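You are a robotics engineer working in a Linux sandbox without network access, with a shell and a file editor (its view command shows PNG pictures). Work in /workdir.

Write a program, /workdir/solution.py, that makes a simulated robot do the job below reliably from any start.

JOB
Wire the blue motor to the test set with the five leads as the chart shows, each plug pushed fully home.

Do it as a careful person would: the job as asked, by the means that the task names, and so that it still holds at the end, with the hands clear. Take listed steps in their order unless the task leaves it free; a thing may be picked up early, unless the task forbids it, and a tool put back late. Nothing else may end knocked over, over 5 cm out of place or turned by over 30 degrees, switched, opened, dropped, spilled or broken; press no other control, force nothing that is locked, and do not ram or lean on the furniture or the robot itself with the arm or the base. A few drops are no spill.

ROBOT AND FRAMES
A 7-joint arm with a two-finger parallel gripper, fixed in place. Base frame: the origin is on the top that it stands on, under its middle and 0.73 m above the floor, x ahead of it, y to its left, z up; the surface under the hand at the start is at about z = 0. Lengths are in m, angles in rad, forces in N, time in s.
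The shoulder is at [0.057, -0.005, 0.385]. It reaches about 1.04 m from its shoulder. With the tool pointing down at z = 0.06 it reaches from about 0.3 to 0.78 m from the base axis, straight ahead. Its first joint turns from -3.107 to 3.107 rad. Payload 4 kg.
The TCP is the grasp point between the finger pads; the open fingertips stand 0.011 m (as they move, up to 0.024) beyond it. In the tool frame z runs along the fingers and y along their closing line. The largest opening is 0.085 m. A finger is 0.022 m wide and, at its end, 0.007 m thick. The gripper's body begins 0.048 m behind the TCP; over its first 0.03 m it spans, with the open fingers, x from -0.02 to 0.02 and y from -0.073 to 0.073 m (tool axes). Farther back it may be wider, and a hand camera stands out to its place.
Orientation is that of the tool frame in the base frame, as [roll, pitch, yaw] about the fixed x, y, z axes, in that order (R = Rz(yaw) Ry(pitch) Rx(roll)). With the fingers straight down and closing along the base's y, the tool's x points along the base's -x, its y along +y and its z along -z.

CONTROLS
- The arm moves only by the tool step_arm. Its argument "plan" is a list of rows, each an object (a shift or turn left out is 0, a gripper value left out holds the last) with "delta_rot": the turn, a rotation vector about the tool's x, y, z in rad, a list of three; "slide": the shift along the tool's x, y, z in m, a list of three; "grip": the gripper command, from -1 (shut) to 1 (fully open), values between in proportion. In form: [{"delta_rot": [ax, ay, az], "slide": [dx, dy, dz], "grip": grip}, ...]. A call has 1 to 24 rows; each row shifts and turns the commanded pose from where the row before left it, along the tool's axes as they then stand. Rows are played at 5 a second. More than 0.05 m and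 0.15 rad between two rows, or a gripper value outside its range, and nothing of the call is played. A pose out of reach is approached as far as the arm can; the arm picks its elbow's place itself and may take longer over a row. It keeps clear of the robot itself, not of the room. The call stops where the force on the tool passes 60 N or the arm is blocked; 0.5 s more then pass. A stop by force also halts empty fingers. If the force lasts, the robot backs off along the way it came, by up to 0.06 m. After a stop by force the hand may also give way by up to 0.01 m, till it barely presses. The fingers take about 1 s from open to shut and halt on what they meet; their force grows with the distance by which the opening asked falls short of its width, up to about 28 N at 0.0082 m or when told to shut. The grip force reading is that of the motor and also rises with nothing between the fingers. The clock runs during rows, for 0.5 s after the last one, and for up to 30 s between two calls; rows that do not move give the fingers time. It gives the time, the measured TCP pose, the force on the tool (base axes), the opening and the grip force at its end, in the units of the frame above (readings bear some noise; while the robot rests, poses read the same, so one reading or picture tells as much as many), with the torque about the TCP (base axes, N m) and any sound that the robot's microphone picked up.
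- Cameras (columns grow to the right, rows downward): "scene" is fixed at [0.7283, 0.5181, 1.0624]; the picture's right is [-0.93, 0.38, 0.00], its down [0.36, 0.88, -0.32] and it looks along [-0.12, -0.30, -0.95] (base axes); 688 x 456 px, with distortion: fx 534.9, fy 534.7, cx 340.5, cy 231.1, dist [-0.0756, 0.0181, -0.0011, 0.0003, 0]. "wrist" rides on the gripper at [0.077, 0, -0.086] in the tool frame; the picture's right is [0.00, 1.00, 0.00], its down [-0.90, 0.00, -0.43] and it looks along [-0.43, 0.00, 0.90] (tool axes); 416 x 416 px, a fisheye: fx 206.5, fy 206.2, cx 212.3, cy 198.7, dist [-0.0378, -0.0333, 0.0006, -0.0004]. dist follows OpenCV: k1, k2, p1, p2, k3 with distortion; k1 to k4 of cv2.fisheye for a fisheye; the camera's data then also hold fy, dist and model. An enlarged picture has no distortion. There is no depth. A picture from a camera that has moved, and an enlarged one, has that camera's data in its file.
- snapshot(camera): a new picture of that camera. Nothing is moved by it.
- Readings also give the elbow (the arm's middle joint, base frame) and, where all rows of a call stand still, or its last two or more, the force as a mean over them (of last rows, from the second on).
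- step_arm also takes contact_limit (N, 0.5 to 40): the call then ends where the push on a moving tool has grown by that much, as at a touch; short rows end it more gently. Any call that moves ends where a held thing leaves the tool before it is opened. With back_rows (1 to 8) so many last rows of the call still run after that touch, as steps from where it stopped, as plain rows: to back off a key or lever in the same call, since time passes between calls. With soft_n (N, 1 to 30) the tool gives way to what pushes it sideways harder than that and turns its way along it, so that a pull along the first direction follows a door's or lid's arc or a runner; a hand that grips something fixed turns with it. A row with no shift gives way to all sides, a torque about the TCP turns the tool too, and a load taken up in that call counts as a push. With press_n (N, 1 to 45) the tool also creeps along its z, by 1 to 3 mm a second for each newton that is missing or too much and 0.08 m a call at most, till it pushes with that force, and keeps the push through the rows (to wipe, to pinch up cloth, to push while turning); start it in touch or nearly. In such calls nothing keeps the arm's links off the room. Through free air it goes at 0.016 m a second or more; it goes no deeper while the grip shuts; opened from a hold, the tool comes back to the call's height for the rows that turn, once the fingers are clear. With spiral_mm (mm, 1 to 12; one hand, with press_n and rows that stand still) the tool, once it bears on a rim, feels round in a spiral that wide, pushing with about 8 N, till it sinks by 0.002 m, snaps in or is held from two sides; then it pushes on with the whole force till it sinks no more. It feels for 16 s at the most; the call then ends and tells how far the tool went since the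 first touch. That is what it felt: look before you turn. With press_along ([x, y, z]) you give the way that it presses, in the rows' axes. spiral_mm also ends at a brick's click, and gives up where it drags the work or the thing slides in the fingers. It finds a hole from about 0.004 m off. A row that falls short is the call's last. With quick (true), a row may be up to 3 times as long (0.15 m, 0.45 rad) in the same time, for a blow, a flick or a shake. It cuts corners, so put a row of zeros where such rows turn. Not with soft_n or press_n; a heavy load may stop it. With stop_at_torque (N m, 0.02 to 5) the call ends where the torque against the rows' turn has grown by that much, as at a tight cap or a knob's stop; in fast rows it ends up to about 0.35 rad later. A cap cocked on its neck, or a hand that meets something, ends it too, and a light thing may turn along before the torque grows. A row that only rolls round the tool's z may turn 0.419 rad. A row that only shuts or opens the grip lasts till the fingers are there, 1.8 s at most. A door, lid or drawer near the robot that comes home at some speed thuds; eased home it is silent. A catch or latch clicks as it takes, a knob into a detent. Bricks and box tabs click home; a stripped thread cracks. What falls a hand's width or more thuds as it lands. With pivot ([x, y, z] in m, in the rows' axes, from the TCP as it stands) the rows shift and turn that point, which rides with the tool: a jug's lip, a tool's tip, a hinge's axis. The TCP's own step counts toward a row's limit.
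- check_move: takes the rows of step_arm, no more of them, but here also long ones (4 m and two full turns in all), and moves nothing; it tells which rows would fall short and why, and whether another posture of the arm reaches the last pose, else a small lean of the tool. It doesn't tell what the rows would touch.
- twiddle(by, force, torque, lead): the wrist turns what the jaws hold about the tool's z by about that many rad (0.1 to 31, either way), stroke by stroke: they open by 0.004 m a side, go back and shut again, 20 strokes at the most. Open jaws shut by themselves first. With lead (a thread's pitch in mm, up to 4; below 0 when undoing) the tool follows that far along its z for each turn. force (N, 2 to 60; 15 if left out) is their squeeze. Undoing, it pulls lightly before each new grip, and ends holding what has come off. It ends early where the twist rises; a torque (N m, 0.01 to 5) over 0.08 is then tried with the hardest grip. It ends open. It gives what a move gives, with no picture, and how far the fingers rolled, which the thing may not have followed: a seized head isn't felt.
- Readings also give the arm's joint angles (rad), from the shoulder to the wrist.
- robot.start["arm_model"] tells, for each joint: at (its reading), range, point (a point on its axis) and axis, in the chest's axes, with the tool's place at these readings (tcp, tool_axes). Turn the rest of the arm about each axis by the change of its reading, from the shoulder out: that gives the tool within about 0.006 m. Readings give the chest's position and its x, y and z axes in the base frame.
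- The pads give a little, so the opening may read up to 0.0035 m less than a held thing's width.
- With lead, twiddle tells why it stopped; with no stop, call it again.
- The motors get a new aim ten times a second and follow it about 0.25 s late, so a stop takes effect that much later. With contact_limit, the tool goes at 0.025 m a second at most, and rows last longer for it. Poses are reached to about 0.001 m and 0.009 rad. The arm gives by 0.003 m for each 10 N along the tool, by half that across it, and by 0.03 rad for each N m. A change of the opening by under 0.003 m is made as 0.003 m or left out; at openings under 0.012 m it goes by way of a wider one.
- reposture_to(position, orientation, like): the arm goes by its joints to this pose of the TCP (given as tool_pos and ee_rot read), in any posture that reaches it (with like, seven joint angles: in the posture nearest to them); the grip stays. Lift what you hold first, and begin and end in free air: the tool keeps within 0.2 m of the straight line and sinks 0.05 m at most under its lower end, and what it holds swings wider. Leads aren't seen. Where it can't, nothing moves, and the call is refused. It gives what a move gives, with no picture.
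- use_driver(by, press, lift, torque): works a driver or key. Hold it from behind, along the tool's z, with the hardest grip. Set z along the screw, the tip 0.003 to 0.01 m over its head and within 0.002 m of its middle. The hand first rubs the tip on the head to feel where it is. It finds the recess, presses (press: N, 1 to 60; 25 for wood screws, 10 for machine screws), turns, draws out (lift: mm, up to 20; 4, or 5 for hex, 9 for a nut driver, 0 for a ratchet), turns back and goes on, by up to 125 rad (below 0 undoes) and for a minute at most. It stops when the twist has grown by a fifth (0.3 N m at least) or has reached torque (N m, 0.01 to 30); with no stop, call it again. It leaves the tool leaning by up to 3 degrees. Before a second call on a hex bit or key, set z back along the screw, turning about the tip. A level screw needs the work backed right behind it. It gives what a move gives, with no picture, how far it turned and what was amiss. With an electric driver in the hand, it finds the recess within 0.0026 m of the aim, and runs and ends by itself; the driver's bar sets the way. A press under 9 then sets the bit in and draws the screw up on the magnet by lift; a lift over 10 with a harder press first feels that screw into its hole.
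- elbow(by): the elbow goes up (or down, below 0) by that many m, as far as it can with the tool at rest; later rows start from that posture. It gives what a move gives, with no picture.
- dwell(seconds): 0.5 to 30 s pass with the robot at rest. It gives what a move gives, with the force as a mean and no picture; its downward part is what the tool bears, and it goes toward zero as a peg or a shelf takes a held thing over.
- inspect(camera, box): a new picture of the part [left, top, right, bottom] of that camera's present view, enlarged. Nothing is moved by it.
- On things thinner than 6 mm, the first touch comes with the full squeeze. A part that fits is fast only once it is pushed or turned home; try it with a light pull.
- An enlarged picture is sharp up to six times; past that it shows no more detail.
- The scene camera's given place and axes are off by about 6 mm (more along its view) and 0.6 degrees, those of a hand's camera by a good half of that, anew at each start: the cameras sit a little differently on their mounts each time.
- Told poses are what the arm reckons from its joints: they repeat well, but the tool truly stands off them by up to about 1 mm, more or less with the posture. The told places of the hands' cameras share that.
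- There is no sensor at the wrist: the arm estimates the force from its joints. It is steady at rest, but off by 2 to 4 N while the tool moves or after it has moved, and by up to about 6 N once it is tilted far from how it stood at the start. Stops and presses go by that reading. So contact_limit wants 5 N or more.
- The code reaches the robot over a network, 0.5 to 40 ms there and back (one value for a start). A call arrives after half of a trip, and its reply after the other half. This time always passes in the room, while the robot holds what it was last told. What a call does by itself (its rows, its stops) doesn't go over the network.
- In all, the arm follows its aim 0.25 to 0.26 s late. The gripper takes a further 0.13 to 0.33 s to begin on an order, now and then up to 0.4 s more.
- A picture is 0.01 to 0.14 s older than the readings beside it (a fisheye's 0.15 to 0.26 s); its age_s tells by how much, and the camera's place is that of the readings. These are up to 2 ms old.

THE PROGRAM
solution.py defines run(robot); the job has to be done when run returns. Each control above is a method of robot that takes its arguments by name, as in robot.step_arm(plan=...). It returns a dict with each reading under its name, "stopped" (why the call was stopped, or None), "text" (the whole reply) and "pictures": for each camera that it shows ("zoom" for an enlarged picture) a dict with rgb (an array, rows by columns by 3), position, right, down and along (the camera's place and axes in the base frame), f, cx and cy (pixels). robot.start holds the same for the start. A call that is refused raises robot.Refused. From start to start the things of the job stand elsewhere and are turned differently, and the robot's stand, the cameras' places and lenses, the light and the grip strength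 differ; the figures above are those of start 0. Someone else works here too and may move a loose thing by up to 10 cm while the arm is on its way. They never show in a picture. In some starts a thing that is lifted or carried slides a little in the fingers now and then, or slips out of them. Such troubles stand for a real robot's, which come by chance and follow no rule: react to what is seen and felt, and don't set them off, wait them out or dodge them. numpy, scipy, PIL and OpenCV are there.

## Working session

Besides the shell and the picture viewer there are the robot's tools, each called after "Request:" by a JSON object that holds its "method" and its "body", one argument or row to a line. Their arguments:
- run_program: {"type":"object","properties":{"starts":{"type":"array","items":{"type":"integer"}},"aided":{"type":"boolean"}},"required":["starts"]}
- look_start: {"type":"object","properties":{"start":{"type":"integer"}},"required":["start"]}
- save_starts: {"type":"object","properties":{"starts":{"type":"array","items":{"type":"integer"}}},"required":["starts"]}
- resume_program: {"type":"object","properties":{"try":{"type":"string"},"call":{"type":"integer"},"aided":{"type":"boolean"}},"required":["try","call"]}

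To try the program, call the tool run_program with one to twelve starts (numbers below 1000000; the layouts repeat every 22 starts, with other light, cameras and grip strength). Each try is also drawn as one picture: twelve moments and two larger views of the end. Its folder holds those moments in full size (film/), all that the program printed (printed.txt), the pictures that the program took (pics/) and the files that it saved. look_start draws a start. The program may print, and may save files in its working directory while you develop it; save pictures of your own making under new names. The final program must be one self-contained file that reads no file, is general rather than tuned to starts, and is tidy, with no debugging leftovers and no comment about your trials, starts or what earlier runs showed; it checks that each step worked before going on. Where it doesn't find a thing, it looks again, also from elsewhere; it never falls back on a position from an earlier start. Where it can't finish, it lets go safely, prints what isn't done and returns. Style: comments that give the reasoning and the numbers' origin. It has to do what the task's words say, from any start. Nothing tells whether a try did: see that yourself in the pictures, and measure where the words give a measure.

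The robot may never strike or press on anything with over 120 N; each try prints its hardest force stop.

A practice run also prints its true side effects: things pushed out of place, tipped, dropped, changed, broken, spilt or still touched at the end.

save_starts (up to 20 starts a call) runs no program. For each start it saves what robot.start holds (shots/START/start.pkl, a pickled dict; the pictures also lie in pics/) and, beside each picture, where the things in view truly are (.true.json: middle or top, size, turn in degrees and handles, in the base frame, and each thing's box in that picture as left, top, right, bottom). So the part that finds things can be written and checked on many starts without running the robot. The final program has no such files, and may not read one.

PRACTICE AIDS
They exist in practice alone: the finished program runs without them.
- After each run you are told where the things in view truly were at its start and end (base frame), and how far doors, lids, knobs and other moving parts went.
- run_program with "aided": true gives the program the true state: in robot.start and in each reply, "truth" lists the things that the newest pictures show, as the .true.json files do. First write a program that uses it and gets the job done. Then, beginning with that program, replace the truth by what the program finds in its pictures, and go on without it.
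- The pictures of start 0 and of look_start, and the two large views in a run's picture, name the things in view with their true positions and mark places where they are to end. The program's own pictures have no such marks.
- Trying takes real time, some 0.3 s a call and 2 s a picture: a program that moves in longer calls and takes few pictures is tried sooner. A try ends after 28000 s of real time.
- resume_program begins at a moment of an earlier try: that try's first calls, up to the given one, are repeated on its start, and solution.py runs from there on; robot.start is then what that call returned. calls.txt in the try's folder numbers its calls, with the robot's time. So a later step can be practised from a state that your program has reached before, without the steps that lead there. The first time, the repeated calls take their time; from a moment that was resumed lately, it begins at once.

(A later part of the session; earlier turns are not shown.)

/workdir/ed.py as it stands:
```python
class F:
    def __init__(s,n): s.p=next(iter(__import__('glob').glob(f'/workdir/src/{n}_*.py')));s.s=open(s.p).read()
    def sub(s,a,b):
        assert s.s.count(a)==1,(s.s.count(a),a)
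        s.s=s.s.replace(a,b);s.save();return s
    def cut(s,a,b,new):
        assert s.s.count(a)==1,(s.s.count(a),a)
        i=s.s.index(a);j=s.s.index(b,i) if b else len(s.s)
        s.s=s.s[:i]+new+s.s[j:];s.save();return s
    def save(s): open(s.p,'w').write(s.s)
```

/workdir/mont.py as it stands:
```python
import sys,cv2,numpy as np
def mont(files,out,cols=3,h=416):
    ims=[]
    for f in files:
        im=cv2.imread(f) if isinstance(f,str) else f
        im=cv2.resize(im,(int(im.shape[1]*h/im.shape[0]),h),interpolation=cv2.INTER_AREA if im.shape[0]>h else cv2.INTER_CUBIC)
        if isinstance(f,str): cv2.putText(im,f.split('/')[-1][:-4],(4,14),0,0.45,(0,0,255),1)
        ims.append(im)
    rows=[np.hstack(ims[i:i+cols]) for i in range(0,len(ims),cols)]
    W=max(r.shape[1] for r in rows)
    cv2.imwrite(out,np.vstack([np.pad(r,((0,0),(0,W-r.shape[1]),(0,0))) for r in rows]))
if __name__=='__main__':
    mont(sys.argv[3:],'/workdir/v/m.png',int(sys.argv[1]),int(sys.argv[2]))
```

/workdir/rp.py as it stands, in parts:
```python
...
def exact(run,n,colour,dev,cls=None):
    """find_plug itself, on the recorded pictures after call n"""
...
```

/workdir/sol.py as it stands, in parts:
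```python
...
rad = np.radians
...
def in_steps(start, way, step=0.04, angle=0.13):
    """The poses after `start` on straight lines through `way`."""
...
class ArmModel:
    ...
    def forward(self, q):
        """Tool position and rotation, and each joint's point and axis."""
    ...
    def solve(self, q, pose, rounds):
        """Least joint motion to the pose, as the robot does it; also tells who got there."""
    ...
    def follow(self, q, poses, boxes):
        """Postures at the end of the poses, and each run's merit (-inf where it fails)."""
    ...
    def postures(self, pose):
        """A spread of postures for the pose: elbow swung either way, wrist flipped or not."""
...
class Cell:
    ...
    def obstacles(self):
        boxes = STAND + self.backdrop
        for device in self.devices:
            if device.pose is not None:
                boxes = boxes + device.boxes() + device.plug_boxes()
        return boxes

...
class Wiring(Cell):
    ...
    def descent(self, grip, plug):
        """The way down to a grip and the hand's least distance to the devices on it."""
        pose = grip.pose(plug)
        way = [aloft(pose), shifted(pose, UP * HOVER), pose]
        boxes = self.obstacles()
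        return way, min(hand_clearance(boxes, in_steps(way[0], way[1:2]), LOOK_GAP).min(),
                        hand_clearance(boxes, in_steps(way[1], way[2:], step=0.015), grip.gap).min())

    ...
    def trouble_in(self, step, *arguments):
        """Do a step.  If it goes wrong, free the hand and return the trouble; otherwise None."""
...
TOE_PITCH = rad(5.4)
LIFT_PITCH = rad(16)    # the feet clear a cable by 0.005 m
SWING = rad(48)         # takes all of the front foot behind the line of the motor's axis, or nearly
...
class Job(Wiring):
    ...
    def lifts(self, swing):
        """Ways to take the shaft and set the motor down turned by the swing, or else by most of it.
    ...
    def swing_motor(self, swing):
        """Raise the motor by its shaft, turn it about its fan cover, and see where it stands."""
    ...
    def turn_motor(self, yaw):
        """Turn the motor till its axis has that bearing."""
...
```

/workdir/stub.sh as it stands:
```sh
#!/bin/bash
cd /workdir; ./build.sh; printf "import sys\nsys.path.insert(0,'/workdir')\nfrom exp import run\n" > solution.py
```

```bash
cd /workdir && awk '$1>=592 && $1<=612' runs/029_start29/log.txt | sed -E 's/ F \[[^]]*\]//; s/ t [0-9.]*//' | cut -c1-190; echo; awk '$1>=538 && $1<=556' runs/029_start76/log.txt | sed -E 's/ F \[[^]]*\]//; s/ t [0-9.]*//' | cut -c1-190
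```

```text
592 dwel p [0.6349, 0.3865, 0.2817] gap 0.0 q [0.4, 1.0, -0.6, 0.8, -2.5, -1.4, 2.3] plug/overlook/look_down/go_to/rest 
593 pic wrist f 206.5 e_in/connect/find_plug/overlook/snapshot
594 pic zoom f 1189.2 find_plug/look_closer/close_view/enlarge
595 repo p [0.6293, 0.3991, 0.2793] gap 0.0 q [1.0, 0.7, 0.2, 1.6, -2.0, -0.5, 1.4] connect/take/approach/travel/swing ['like [0.01, 0.0, 0.01, -0.0, -0.01, 0.0, 0.01]']
596 repo p [0.6003, 0.3829, 0.2734] gap 0.0 q [1.1, 0.7, 0.4, 1.7, -1.8, -0.3, 1.2] connect/take/approach/travel/swing ['like [0.0, 0.0, -0.0, 0.0, 0.0, -0.0, -0.0]']
598 step p [0.6014, 0.3839, 0.2748] gap 0.0 q [1.1, 0.7, 0.4, 1.7, -1.9, -0.3, 1.2] /approach/travel/move/attempt/play 
599 step p [0.6014, 0.384, 0.2748] gap 0.04 q [1.1, 0.7, 0.4, 1.7, -1.9, -0.3, 1.2] nnect/take/look_again/open_to/play 
600 step p [0.6002, 0.3833, 0.1037] gap 0.04 q [1.5, 1.4, 1.1, 1.8, -2.3, 0.3, 1.0] /take/look_again/move/attempt/play 
601 step p [0.5998, 0.3831, 0.0696] gap 0.04 q [1.5, 1.4, 1.1, 1.8, -2.3, 0.4, 1.0] /take/look_again/move/attempt/play 
602 dwel p [0.5999, 0.3826, 0.0693] gap 0.04 q [1.5, 1.4, 1.1, 1.8, -2.3, 0.4, 1.0] le_in/connect/take/look_again/rest 
603 pic zoom f 699.0 nnect/take/look_again/close_view/enlarge
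604 step p [0.5999, 0.3822, 0.069] gap 0.022 q [1.5, 1.4, 1.1, 1.8, -2.3, 0.4, 1.0] /connect/take/pick_up/open_to/play 
605 step p [0.6012, 0.3837, 0.055] gap 0.022 q [1.5, 1.5, 1.1, 1.7, -2.4, 0.4, 1.0] ect/take/pick_up/move/attempt/play 
606 step p [0.6012, 0.3827, 0.0399] gap 0.022 q [1.5, 1.5, 1.1, 1.7, -2.4, 0.4, 1.0] ick_up/settle_at/move/attempt/play 
607 step p [0.6017, 0.3841, 0.0239] gap 0.022 q [1.5, 1.6, 1.1, 1.7, -2.4, 0.4, 1.0] /take/pick_up/shut_on/attempt/play 
608 step p [0.6023, 0.3841, 0.0243] gap 0.0128 q [1.5, 1.6, 1.1, 1.7, -2.4, 0.4, 1.0] /take/pick_up/shut_on/open_to/play 
609 step p [0.5677, 0.3604, 0.102] gap 0.0128 q [0.8, 0.9, 0.2, 1.7, -2.0, -0.1, 0.9] nnect/wire/carry/move/attempt/play 
610 step p [0.5284, 0.3344, 0.1621] gap 0.0128 q [0.1, 0.9, -0.7, 1.7, -2.5, -0.5, 1.3] nnect/wire/carry/move/attempt/play 
611 elbo p [0.5287, 0.3343, 0.1617] gap 0.0128 q [0.2, 0.8, -0.5, 1.7, -2.9, -0.4, 1.5] in/connect/wire/carry/move/attempt ['out of reach, approached as far as the arm can: row 1']
612 step p [0.5638, 0.3582, 0.1118] gap 0.0128 q [0.8, 0.9, 0.1, 1.7, -2.3, -0.2, 1.2] ad/trouble_in/recover/attempt/play 

538 step p [0.6475, 0.3362, 0.2767] gap 0.0121 q [0.5, 0.7, -0.2, 1.4, -2.4, -0.7, 2.0] own/go_to/travel/move/attempt/play 
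539 step p [0.6474, 0.3349, 0.2436] gap 0.0121 q [0.6, 0.8, -0.2, 1.4, -2.4, -0.7, 1.9] /look_down/go_to/move/attempt/play 
540 dwel p [0.6476, 0.3349, 0.244] gap 0.0121 q [0.6, 0.8, -0.2, 1.4, -2.4, -0.7, 1.9] plug/overlook/look_down/go_to/rest 
541 pic wrist f 206.5 e_in/connect/find_plug/overlook/snapshot
542 pic zoom f 1177.9 find_plug/look_closer/close_view/enlarge
543 repo p [0.6812, 0.368, 0.2742] gap 0.0121 q [0.8, 0.8, 0.2, 1.5, -2.0, -0.5, 1.4] connect/take/approach/travel/swing ['like [-0.02, -0.0, -0.02, -0.0, 0.01, -0.01, -0.0]']
545 step p [0.681, 0.3683, 0.2743] gap 0.0121 q [0.8, 0.8, 0.2, 1.5, -2.0, -0.5, 1.4] /approach/travel/move/attempt/play 
546 step p [0.681, 0.3682, 0.2742] gap 0.0399 q [0.8, 0.8, 0.2, 1.5, -2.0, -0.5, 1.4] nnect/take/look_again/open_to/play 
547 step p [0.6823, 0.3683, 0.1034] gap 0.0399 q [1.1, 1.2, 0.6, 1.5, -1.5, -0.1, 0.5] /take/look_again/move/attempt/play 
548 step p [0.6817, 0.368, 0.0688] gap 0.0399 q [1.0, 1.2, 0.5, 1.5, -1.3, -0.2, 0.4] /take/look_again/move/attempt/play 
549 dwel p [0.6818, 0.3683, 0.0693] gap 0.0399 q [1.0, 1.2, 0.5, 1.5, -1.3, -0.2, 0.4] le_in/connect/take/look_again/rest 
550 pic zoom f 719.3 nnect/take/look_again/close_view/enlarge
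551 step p [0.6818, 0.3683, 0.0692] gap 0.0219 q [1.0, 1.2, 0.5, 1.5, -1.3, -0.2, 0.4] /connect/take/pick_up/open_to/play 
552 step p [0.6804, 0.3674, 0.0535] gap 0.0219 q [1.0, 1.2, 0.4, 1.5, -1.2, -0.3, 0.4] ect/take/pick_up/move/attempt/play 
553 step p [0.6815, 0.3677, 0.0403] gap 0.0219 q [1.0, 1.3, 0.4, 1.5, -1.2, -0.3, 0.3] ick_up/settle_at/move/attempt/play 
554 step p [0.6822, 0.3681, 0.0242] gap 0.0219 q [1.0, 1.3, 0.4, 1.4, -1.2, -0.3, 0.3] /take/pick_up/shut_on/attempt/play 
555 step p [0.6832, 0.3669, 0.0243] gap 0.0128 q [1.0, 1.3, 0.4, 1.5, -1.2, -0.3, 0.3] /take/pick_up/shut_on/open_to/play 
556 step p [0.6427, 0.3275, 0.1082] gap 0.0128 q [0.5, 1.0, -0.3, 1.5, -2.2, -0.5, 1.4] nnect/wire/carry/move/attempt/play 
```

```bash
cd /workdir && cat > t3.py <<'E'
from fake import *
np.set_printoptions(precision=2)
def sing(q): return np.hypot(np.sin(q[:,5]),np.cos(q[:,4]))
def smin(m,q):
    position,rotation,points,axes=m.forward(q)
    J=np.concatenate([np.cross(axes, position[:, None] - points), 0.3 * axes], 2)
    return np.linalg.svd(J,compute_uv=False)[:,-1]
for run,n,col,sock,q0 in (('029_start29',588,'blue','N2',[1.1, 0.7, 0.4, 1.7, -1.85, -0.3, 1.2]),('029_start76',534,'green','PE',[0.8, 0.8, 0.2, 1.5, -2.0, -0.5, 1.4])):
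    c,plug=exact(run,n,col,1);B=c.obstacles()+[BENCH];m=c.arm.model;g=FINE_GRIPS[0]
    routes=list(c.routes(g,plug.pose,c.test_set,sock));down=c.descent(g,plug.pose)[0]
    way=routes[0][0]
    Q=np.vstack([m.solve(np.array([q0]),down[0],10)[0],m.postures(down[0])]);P=in_steps(down[0],down+way)
    Q2,M=m.follow(Q,P,B)
    q=Q;S=[];SV=[]
    for p in P: q=m.solve(q,p,4)[0];S.append(sing(q));SV.append(smin(m,q))
    S=np.array(S);SV=np.array(SV)
    seen=[]
    for i in [0]+list(np.argsort(-M)):
        if (M[i]>0 or i==0) and all(abs(Q[i]-x).max()>.3 for x in seen): seen.append(Q[i]);print(Q[i],round(M[i],2),'s',S[:,i].min().round(2),S[:,i].argmin(),'sv',SV[:,i].min().round(3),SV[:,i].argmin())
    print()
E
python t3.py
```

```text
[ 1.1   0.69  0.39  1.75 -1.85 -0.3   1.21] 0.46 s 0.2 14 sv 0.015 14
[ 1.37  0.81  0.85  1.76 -0.21  0.11 -0.58] 0.47 s 0.86 35 sv 0.083 19
[ 1.4   0.83  0.9   1.76 -0.55  0.12 -0.26] 0.46 s 0.76 16 sv 0.062 15
[ 1.53  1.    1.23  1.77 -1.36  0.37  0.4 ] 0.46 s 0.09 14 sv 0.009 14
[ 1.37  0.81  0.86  1.76  2.9  -0.11  2.6 ] 0.45 s 0.86 35 sv 0.081 18

[ 0.84  0.78  0.15  1.5  -1.99 -0.47  1.43] -inf s 0.08 11 sv 0.007 11
[ 1.23  0.93  0.88  1.52  2.8  -0.27  2.62] 0.53 s 0.89 9 sv 0.078 9
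[ 1.41  1.31  1.55  1.52 -1.44  0.74  0.19] 0.52 s 0.55 5 sv 0.046 9
[ 1.36  1.11  1.25  1.52 -1.12  0.47  0.06] 0.52 s 0.11 11 sv 0.007 11
[ 1.3   1.01  1.07  1.52 -0.82  0.35 -0.14] 0.52 s 0.56 12 sv 0.043 9
[ 1.25  0.95  0.93  1.52 -0.49  0.29 -0.4 ] 0.52 s 0.81 9 sv 0.068 9
[ 1.17  0.88  0.76  1.51  0.04  0.26 -0.85] 0.52 s 0.99 9 sv 0.1 21
[ 1.29  0.99  1.03  1.52  2.43 -0.32  2.92] 0.33 s 0.65 12 sv 0.051 9
```

```bash
cd /workdir && for s in 29 54 76 37; do echo "# $s"; grep -E "DBG (stage|lift|set down)|heard" runs/029_start$s/log.txt | grep -vE "snap" | sed -E "s/DBG //; s/stage //; s/ +/ /g; s/\[ /[/g" | cut -c1-110 | tr '\n' '|' | sed 's/lift/\nlift/g' | cut -c1-700; echo; done
```

```text
# 29

lift 48.0 55.0|[-3 -2 -4] [-6 -8 -2] 0.0108 |[-3 -2 -4] [-12 -9 -7] 0.0108 |[-1 4 -4] [-14 -2 -18] 0.0112 |[2 1 1] [-9 -1 -18] 0.0108 |[1 1 0] [-8 0 -18] 0.0108 |[1 0 0] [-10 -2 -16] 0.0108 |[-1 -1 1] [-11 -5 -16] 0.0108 |[-3 -1 0] [-20 -7 -16] 0.0108 |[2 -1 2] [-13 -11 -13] 0.0103 |[4 2 1] [-2 -6 -10] 0.0103 |[3 1 -1] [5 -4 -13] 0.0108 |[5 3 6] [18 7 4] 0.0103 |set down [17.8, 7.0, 3.5] 0.0103|
lift -49.0 55.0|[0 -4 -4] [6 -10 -9] 0.0108 |[0 -2 -2] [4 -13 -14] 0.0108 |[-5 3 -4] [-6 -11 -20] 0.0112 |[-6 0 0] [-24 -11 -21] 0.0112 |[-6 -1 0] [-36 -14 -18] 0.0112 |[5 4 2] [-24 -8 -8] 0.0108 |[9 4 -5] [-6 0 -19] 0.0108 |[6 -15 7] [1 -1 2] 0.0 stopped in row 8: the held thing left the tool; the commanded pose is now the measured |set down [0.6, -1.1, 2.0] 0.0|
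lift -17.0 53.0|[-2 -2 -4] [-4 -6 -3] 0.0108 |[-2 -2 -2] [-6 -9 -8] 0.0112 |[-3 3 -4] [-12 -4 -21] 0.0112 |[-1 3 -2] [-16 -1 -24] 0.0112 |[-1 2 0] [-16 2 -24] 0.0108 |[3 -3 2] [-10 -2 -19] 0.0108 |[2 0 -1] [-5 -3 -20] 0.0108 |[3 3 5] [2 0 -22] 0.0108 |[12 -1 34] [1 1 2] 0.0 stopped in row 1: the held thing left the tool; the commanded pose is now the measured |set down [1.0, 0.6, 1.5] 0.0|

# 54

lift 48.0 56.0|[-3 -2 -4] [-5 -6 -4] 0.0108 |[-3 -2 -4] [-10 -9 -13] 0.0108 |[-1 3 -3] [-12 -4 -23] 0.0112 |[1 1 0] [-9 -4 -21] 0.0108 |[1 1 1] [-7 -2 -22] 0.0108 |[0 -1 1] [-7 -4 -21] 0.0104 |[0 -1 1] [-12 -5 -16] 0.0104 |[-6 -4 -1] [-23 -12 -18] 0.0108 |[4 0 2] [-14 -14 -14] 0.0104 |[3 1 1] [-9 -7 -9] 0.0104 |[3 2 0] [-4 -7 -11] 0.0104 |[4 3 6] [7 1 5] 0.0104 |set down [6.8, 1.4, 4.6] 0.0104|233 step t 311.9 p [0.4102, 0.1054, 0.199] F [-1.7, -1.2, -1.2] gap 0.0128 q [0.2, 0.9, 0.4, 1.6, -0.6, 1.5, -|
lift -50.0 56.0|[-1 -3 -4] [5 -9 -5] 0.0108 |[-1 -2 -2] [2 -12 -11] 0.0108 |[-3 1 -4] [-7 -11 -23] 0.0112 |[-10 -1 -5] [-21 -15 -24] 0.0112 |[-2 -5 4] [-30 -18 -20] 0.0108 |[4 5 1] [-24 -14 -13] 0.0108 |[1 6 3] [-4 -2 -7] 0.0 stopped in row 11: the held thing left the tool; the commanded pose is now the measured|set down [-4.4, -2.1, -6.7] 0.0|
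lift -24.0 56.0|[-2 -3 -5] [-2 -6 -11] 0.0108 |[-2 -2 -2] [-4 -10 -15] 0.0108 |[-3 1 -3] [-8 -9 -22] 0.0112 |[-8 2 -2] [-26 -5 -24] 0.0112 |[-8 3 -1] [-30 -5 -21] 0.0112 |[-2 0 1] [-32 -6 -10] 0.0108 |[4 1 1] [-29 -6 -12] 0.0108 |[11 0 -1] [-13 1 -14] 0.0108 |[10 2 -3] [-1 -4 -27] 0.0108 |[10 3 2] [12 -2 -17] 0.0108 |[1 4 5] [16 2 -12] 0.0108 |[-13 -10 4] [2 -1 1] 0.0 stopped in row 3: the held thing left the tool; the commanded pose is now the measure|set down [2.3, -1.0, 1.0] 0.0|

# 76

lift 48.0 56.0|[-3 -2 -4] [-4 -7 -1] 0.0109 |[-3 -2 -4] [-9 -8 -9] 0.0112 |[-1 3 -2] [-10 -3 -17] 0.0112 |[1 1 1] [-9 -2 -16] 0.0109 |[1 1 -1] [-6 -2 -16] 0.0109 |[0 -2 0] [-9 -4 -15] 0.0109 |[1 -1 1] [-9 -7 -12] 0.0104 |[-6 -3 0] [-22 -14 -17] 0.0104 |[4 1 2] [-14 -14 -10] 0.0104 |[4 5 1] [-7 -5 -7] 0.0109 |[4 5 -1] [0 4 -13] 0.0109 |[5 6 6] [9 16 2] 0.0104 |set down [9.0, 15.7, 1.9] 0.0104|
lift -49.0 56.0|[-1 -3 -4] [3 -12 -5] 0.0109 |[0 -2 -2] [3 -15 -9] 0.0109 |[-6 2 -5] [-10 -12 -21] 0.0116 |[-8 -4 1] [-29 -16 -20] 0.0112 |[-7 -5 2] [-42 -22 -16] 0.0109 |[2 6 2] [-39 -15 -5] 0.0109 |[8 9 -3] [-27 -6 -8] 0.0112 |[13 6 -3] [-2 3 -19] 0.0109 |[11 5 -6] [7 2 -15] 0.0109 |[0 -7 19] [2 -1 4] 0.0 stopped in row 4: the held thing left the tool; the commanded pose is now the measured |set down [1.5, -1.1, 3.7] 0.0|
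lift -10.0 55.0|[-3 -2 -4] [-3 -7 -2] 0.0109 |[-2 -2 -3] [-7 -10 -6] 0.0109 |[-3 2 -4] [-10 -7 -16] 0.0112 |[-4 4 -3] [-19 1 -23] 0.0112 |[-4 3 -1] [-20 3 -22] 0.0112 |[-1 -1 2] [-22 2 -16] 0.0109 |[3 -2 4] [-24 0 -8] 0.0109 |[5 0 0] [-15 -1 -8] 0.0104 |[4 0 -1] [-7 1 -15] 0.0109 |[5 0 2] [1 -2 -23] 0.0109 |[6 1 5] [11 -3 -16] 0.0104 |[4 1 7] [21 0 -4] 0.0104 |set down [20.9, 0.4, -4.3] 0.0104|682 step t 935.5 p [0.3689, 0.1809, 0.1997] F [-0.6, -0.7, -0.3] gap 0.0128 q [-0.2, 0.6, -0.1, 2.2, -1.1, 0.8|694 step t 972.3 p [0.8016, 0.376, 0.0559] F [-1.0, -1.7, 0.1] gap 0.0219 q [0.8, 1.4, 0.5, 1.0, 0.7, 0.2, -1.|695 step t 974.6 p [0.8014, 0.3755, 0.2371] F [-1.2, -2.3, -0.7] gap 0.0219 q [0.

# 37

lift 48.0 55.0|[-3 -1 -4] [-6 -7 -2] 0.0108 |[-3 -1 -4] [-11 -8 -13] 0.0113 |[-2 2 -2] [-15 -3 -17] 0.0113 |[1 1 1] [-13 -4 -14] 0.0108 |[0 1 -1] [-12 -2 -16] 0.0108 |[2 -1 0] [-10 -6 -18] 0.0108 |[1 0 -1] [-8 -10 -17] 0.0108 |[1 0 0] [-7 -7 -17] 0.0108 |[1 0 0] [-4 -11 -20] 0.0103 |[1 0 1] [-2 -11 -18] 0.0108 |[1 0 2] [1 -8 -13] 0.0103 |[2 1 6] [3 -6 0] 0.0103 |set down [2.6, -5.6, -0.5] 0.0103|
lift -49.0 55.0|[0 -4 -4] [6 -11 -8] 0.0103 |[-1 -2 -2] [5 -17 -12] 0.0108 |[-5 1 -4] [-7 -16 -21] 0.0113 |[0 1 -1] [-7 -12 -20] 0.0108 |[0 1 0] [-6 -10 -22] 0.0108 |[3 6 3] [4 -3 -24] 0.0108 |[0 0 3] [7 -2 -25] 0.0108 |[-1 -2 -1] [1 -1 -25] 0.0108 |[-2 1 -1] [-4 -3 -25] 0.0108 |[1 1 5] [-4 1 -16] 0.0108 |[-1 1 2] [-4 6 -10] 0.0108 |[2 1 10] [-3 6 14] 0.0108 |set down [-2.8, 6.5, 13.7] 0.0108|
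```

```bash
cd /workdir && cat > t.py <<'E'
from ed import F
a=F('a')
a.sub('''        # A straight elbow is an end, too: the arm's reach ends there.
        margin = np.minimum(np.minimum(q - self.low, self.high - q).min(1), 0.7 * (np.abs(q[:, 3]) - 0.2))
''','''        # Singular postures count as ends, too: a straight elbow, and a straight wrist that would
        # have to bend across its hinge.  From there the arm may go on in either of two ways.
        margin = np.minimum.reduce([np.minimum(q - self.low, self.high - q).min(1), 0.7 * (np.abs(q[:, 3]) - 0.2),
                                    0.35 * np.hypot(np.cos(q[:, 4]), np.sin(q[:, 5]))])
''')
a.sub('''            # A leap of a joint means a singular posture, where the real arm may go another way.
''','''            # Where a joint has to leap, the real arm may go another way.
''')
f=F('f')
f.sub('''LIFT_PITCH = rad(16)    # the feet clear a cable by 0.005 m
''','''HIGH_PITCH = rad(16)    # the feet clear a cable by 0.005 m
LOW_PITCH = rad(7.5)    # they just clear the bench, and the fan cover leans less toward the test set
''')
f.sub('def lifts(self, swing):','def lifts(self, swing, top):')
f.sub('''Ways to take the shaft and set the motor down turned by the swing, or else by most of it.''','''Ways to tip the motor to the pitch `top` and set it down turned by the swing, or else by most of it.''')
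f.sub('''np.linspace(TOE_PITCH, LIFT_PITCH, 3)]''','''np.linspace(TOE_PITCH, top, 3)]''')
f.sub('''*((LIFT_PITCH, turned) for''','''*((top, turned) for''')
f.sub('def swing_motor(self, swing):','def swing_motor(self, swing, pitch):')
f.sub('self.lifts(swing) if','self.lifts(swing, pitch) if')
f.sub('def turn_motor(self, yaw):','def turn_motor(self, yaw, pitch):')
f.sub('self.trouble_in(self.swing_motor, swing)','self.trouble_in(self.swing_motor, swing, pitch)')
f.sub('self.turn_motor(yaw + SWING)','self.turn_motor(yaw + SWING, HIGH_PITCH)')
f.sub('self.turn_motor(yaw)\n','self.turn_motor(yaw, LOW_PITCH)\n')
E
python t.py && ./stub.sh && cat trap.py && cat lib.py && ls runs | grep -E "start(13|35|57|79)$"
```

```text
from sol import *
from rec import out
def shot(c,dev,half=.2):
    p=Picture(c.robot.start['pictures']['scene'],np.eye(4))
    px=p.project(apply(dev.pose,[(x,y,z) for x in(-half,half) for y in(-.14,.14) for z in(-dev.height,0)]))
    lo=np.maximum(px.min(0),0);hi=np.minimum(px.max(0),(687,455))
    c.robot.inspect(camera='scene',box=np.r_[lo,hi].astype(int).tolist())
def about(pose,point,vec):
    return pose@frame(point)@frame(rotation=turn(vec))@frame(-np.array(point))@inverse(pose)
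def shaft_ways(c,roll,swing,pitch=rad(13)):
    M=c.motor.pose
    R=turn(M[:3,0]*roll)@hand_rotation(bearing(-M[:3,0]),0)
    g=frame(apply(M,(-.100,0,-.0785))-R@(0,0,.004),R)
    foot=(.052,0,-.138);heel=(.105,0,-.133)
    def at(p,s):
        A=about(M,foot,(0,min(p,rad(5.4)),0));M1=A@M
        B=about(M1,heel,(0,max(0,p-rad(5.4)),0));H=apply(M1,heel)
        return about(frame(),H,UP*s)@B@A@g
    up=[at(p,0) for p in np.linspace(0,pitch,5)[1:]]
    sw=[at(pitch,s) for s in np.linspace(0,swing,6)[1:]]
    dn=[at(p,swing) for p in np.linspace(pitch,0,5)[1:]]
    P=apply(about(frame(),apply(M,heel),UP*swing)@M,(.034,0,0))
    back=[about(frame(),P,-UP*s)@dn[-1] for s in np.linspace(0,swing,6)[1:]]
    return g,up,sw,dn,back
def finish(c,dev):
    c.rise();c.look_down(dev.pose[:3,3]+c.bench[:3,1]*.1,.35,bearing(c.bench[:3,1]));c.snapshot();shot(c,dev,.3)
def lift(c,roll,swing):
    arm=c.arm;g,up,sw,dn,back=shaft_ways(c,roll,swing)
    pre=g@frame((0,0,-.045));way=[aloft(pre),pre,g]+up+sw+dn+back
    ok=arm.travel(way,STAND+c.backdrop+[BENCH]);out('DBG travel',ok)
    if not ok: return
    arm.open_to(.03);arm.move([pre]);arm.rest();c.snapshot()
    arm.attempt([g],step=.005,contact_limit=10);arm.settle_at(g);arm.open_to(0);arm.rest()
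    for name,w in(('up',up),('swing',sw),('down',dn),('back',back)):
        for p in w:
            ok=arm.attempt([p],step=.004,angle=.03)
            out('DBG',name,'' if ok else 'STOP',np.round((arm.pose[:3,3]-p[:3,3])*1000).astype(int),np.round(arm.force).astype(int),round(arm.gap*1000,1))
            if not ok or arm.gap<.008: break
        shot(c,c.motor)
        if not ok or arm.gap<.008: break
    arm.open_to(.03);arm.attempt([arm.pose@frame((0,0,-.04))]);finish(c,c.motor)
def haul(c,plug,dev,pts,limit,lay=False):
    """pts: where the held plug goes, in dev's frame at bench level"""
    arm=c.arm;T=dev.pose@frame((0,0,-dev.height));why=[];arm.open_to(.02)
    for grip,piece,back in itertools.islice(c.holds(plug),14):
        down=c.descent(grip,piece.pose)[0];g=down[-1];off=g[:3,3]-piece.pose[:3,3]
        for yaw,tip in ([(0,0),(-20,0)] if lay else [(y,t) for t in (0,40) for y in (0,40,-40,80)]):
            way=[shifted(g,UP*.012)]
            for i,p in enumerate(pts):
                part=(i+1)/len(pts);R=turn(UP*rad(yaw)*part)@turn(-piece.pose[:3,1]*rad(-tip)*part)
                way.append(frame(apply(T,p)+R@off+UP*.004*(not lay),R@g[:3,:3]))
            cl=hand_clearance(c.obstacles(),in_steps(way[0],way),.013).min();m=arm.best_merit(down+way,c.obstacles()+[BENCH]) if cl>.002 else None
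            why.append((round(cl,3),m and round(m,2)))
            if m and m>.1 and arm.travel(down+way,c.obstacles()+[BENCH]): break
        else: continue
        break
    else:
        out('DBG no haul',str(why[:16]).replace('np.float64',''));return False
    out('DBG hold',np.round(list(vars(grip).values()),2),back,yaw,tip)
    c.pick_up((piece if back else c.look_again(plug,grip)).pose,grip);c.trail+=way
    if lay:
        arm.attempt(way[:-1],step=.01,contact_limit=15);c.lower(way[-1]);c.let_go();return True
    k=0;F=0
    for p in in_steps(arm.pose,way,step=.02 if F<5 else .01,angle=.2):
        ok=arm.attempt([p],step=.005);F=np.linalg.norm(arm.force)
        if F>5: out('DBG pull',(apply(inverse(T),arm.pose[:3,3]-R@off)*100).round().astype(int),int(F),round(arm.gap*1000,1));k+=1
        if F>5 and k%2: shot(c,dev,.3)
        if not ok or F>limit or arm.gap<.002: break
    out('DBG ended',ok,int(F),arm.gap)
    shot(c,dev,.3);c.recover();return True
def shove(c,u,d):
    arm=c.arm;T=c.test_set.pose@frame((0,0,-.07));arm.open_to(0)
    for side in (90,0,180,-90):
      for tilt in (0,15,30):
        R=turn(T[:3,1]*-rad(tilt))@turn(T[:3,0]*rad(-20))@hand_rotation(bearing(T[:3,0])+rad(side),0)
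        at=lambda v,z=.045:frame(apply(T,(u,v,z))-R@(0,0,TIP_Z),R)
        way=[aloft(at(.10)),at(.10),at(.08-d)]
        if arm.travel(way,STAND+[arm.wall,BENCH]): break
      else: continue
      break
    out('DBG shove',side,tilt);arm.move(way[1:2])
    for v in np.arange(.08,.08-d,-.015):
        ok=arm.attempt([at(v)],step=.004);out('DBG v',round(v,3),ok,np.round(arm.force).astype(int))
        if not ok or np.linalg.norm(arm.force)>40: break
    arm.attempt([at(v+.02)]);c.rise()
def go(c,n):
    c.survey();c.measure_edge();go2(c,n)
def go2(c,n):
    if n%22==13:
        c.look_down(c.test_set.pose[:3,3]+c.bench[:3,0]*.1,.35,bearing(c.bench[:3,1]));c.snapshot();shot(c,c.test_set,.3)
        shove(c,{35:.10,57:.03}[n],{35:.075,57:.06}[n])
        c.look_down(c.test_set.pose[:3,3]+c.bench[:3,0]*.1,.35,bearing(c.bench[:3,1]));c.snapshot();shot(c,c.test_set,.3)
    elif n in(29,54,37): c.arm.open_to(.02);lift(c,rad(-55),rad(35))
    else:
        shot(c,c.motor)
        plug=c.find_plug('black',c.motor);u=apply(inverse(c.motor.pose),plug.pose[:3,3])
        out('DBG near plug',u.round(3))
        haul(c,plug,c.motor,[(u[0]+.03,.06,.025),(u[0]+.03,.085,.0065)],20,lay=True);c.rise()
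        plug=c.find_plug('black',c.test_set);shot(c,c.motor)
        haul(c,plug,c.motor,[(.38,.13,.08),(.36,.18,.22),(.32,.2,.38),(.28,.2,.53)],12);finish(c,c.motor)
from sol import *
import pickle,glob,json,time,sys
from mont import mont
np.set_printoptions(precision=4,suppress=True,linewidth=160)
class FakeRobot:
    class Refused(Exception): pass
    def __init__(s,start): s.start=start
    def check_move(s,**k): return {}
def load(f,cls=None):
    d=pickle.load(open(f,'rb'));st=d['state']
    c=(cls or Job)(FakeRobot(pickle.load(open(f.rsplit('/',2)[0]+'/start.pkl','rb'))))
    c.arm.reading=d['last'];c.mount=st['mount'];c.motor.pose=st['motor'];c.test_set.pose=st['test_set'];c.motor.wired,c.test_set.wired=st['wired']
    if st['bench'] is not None: c.set_bench(st['bench'])
    return c,Picture(d['pic'],st['mount']),d
def recs(pat,who):
    for f in sorted(glob.glob(f'runs/{pat}/rec/*.pkl')):
        if who in pickle.load(open(f,'rb'))['who']: yield f
def draw(p,pts=(),label='',col=(255,0,255)):
    im=np.ascontiguousarray(p.rgb[...,::-1].astype(np.uint8))
    for x in (p.project(pts) if len(pts) else []): cv2.circle(im,(int(x[0]*8),int(x[1]*8)),8,col,-1,cv2.LINE_AA,3)
    cv2.putText(im,label,(4,14),0,0.5,(0,0,255),1);return im
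def tag(f): return f.split('/')[1].replace('_start','/')+'/'+f[-8:-4]
007_start13
012_start13
018_start35
019_start35
019_start57
019_start79
020_start35
020_start79
021_start35
021_start57
```

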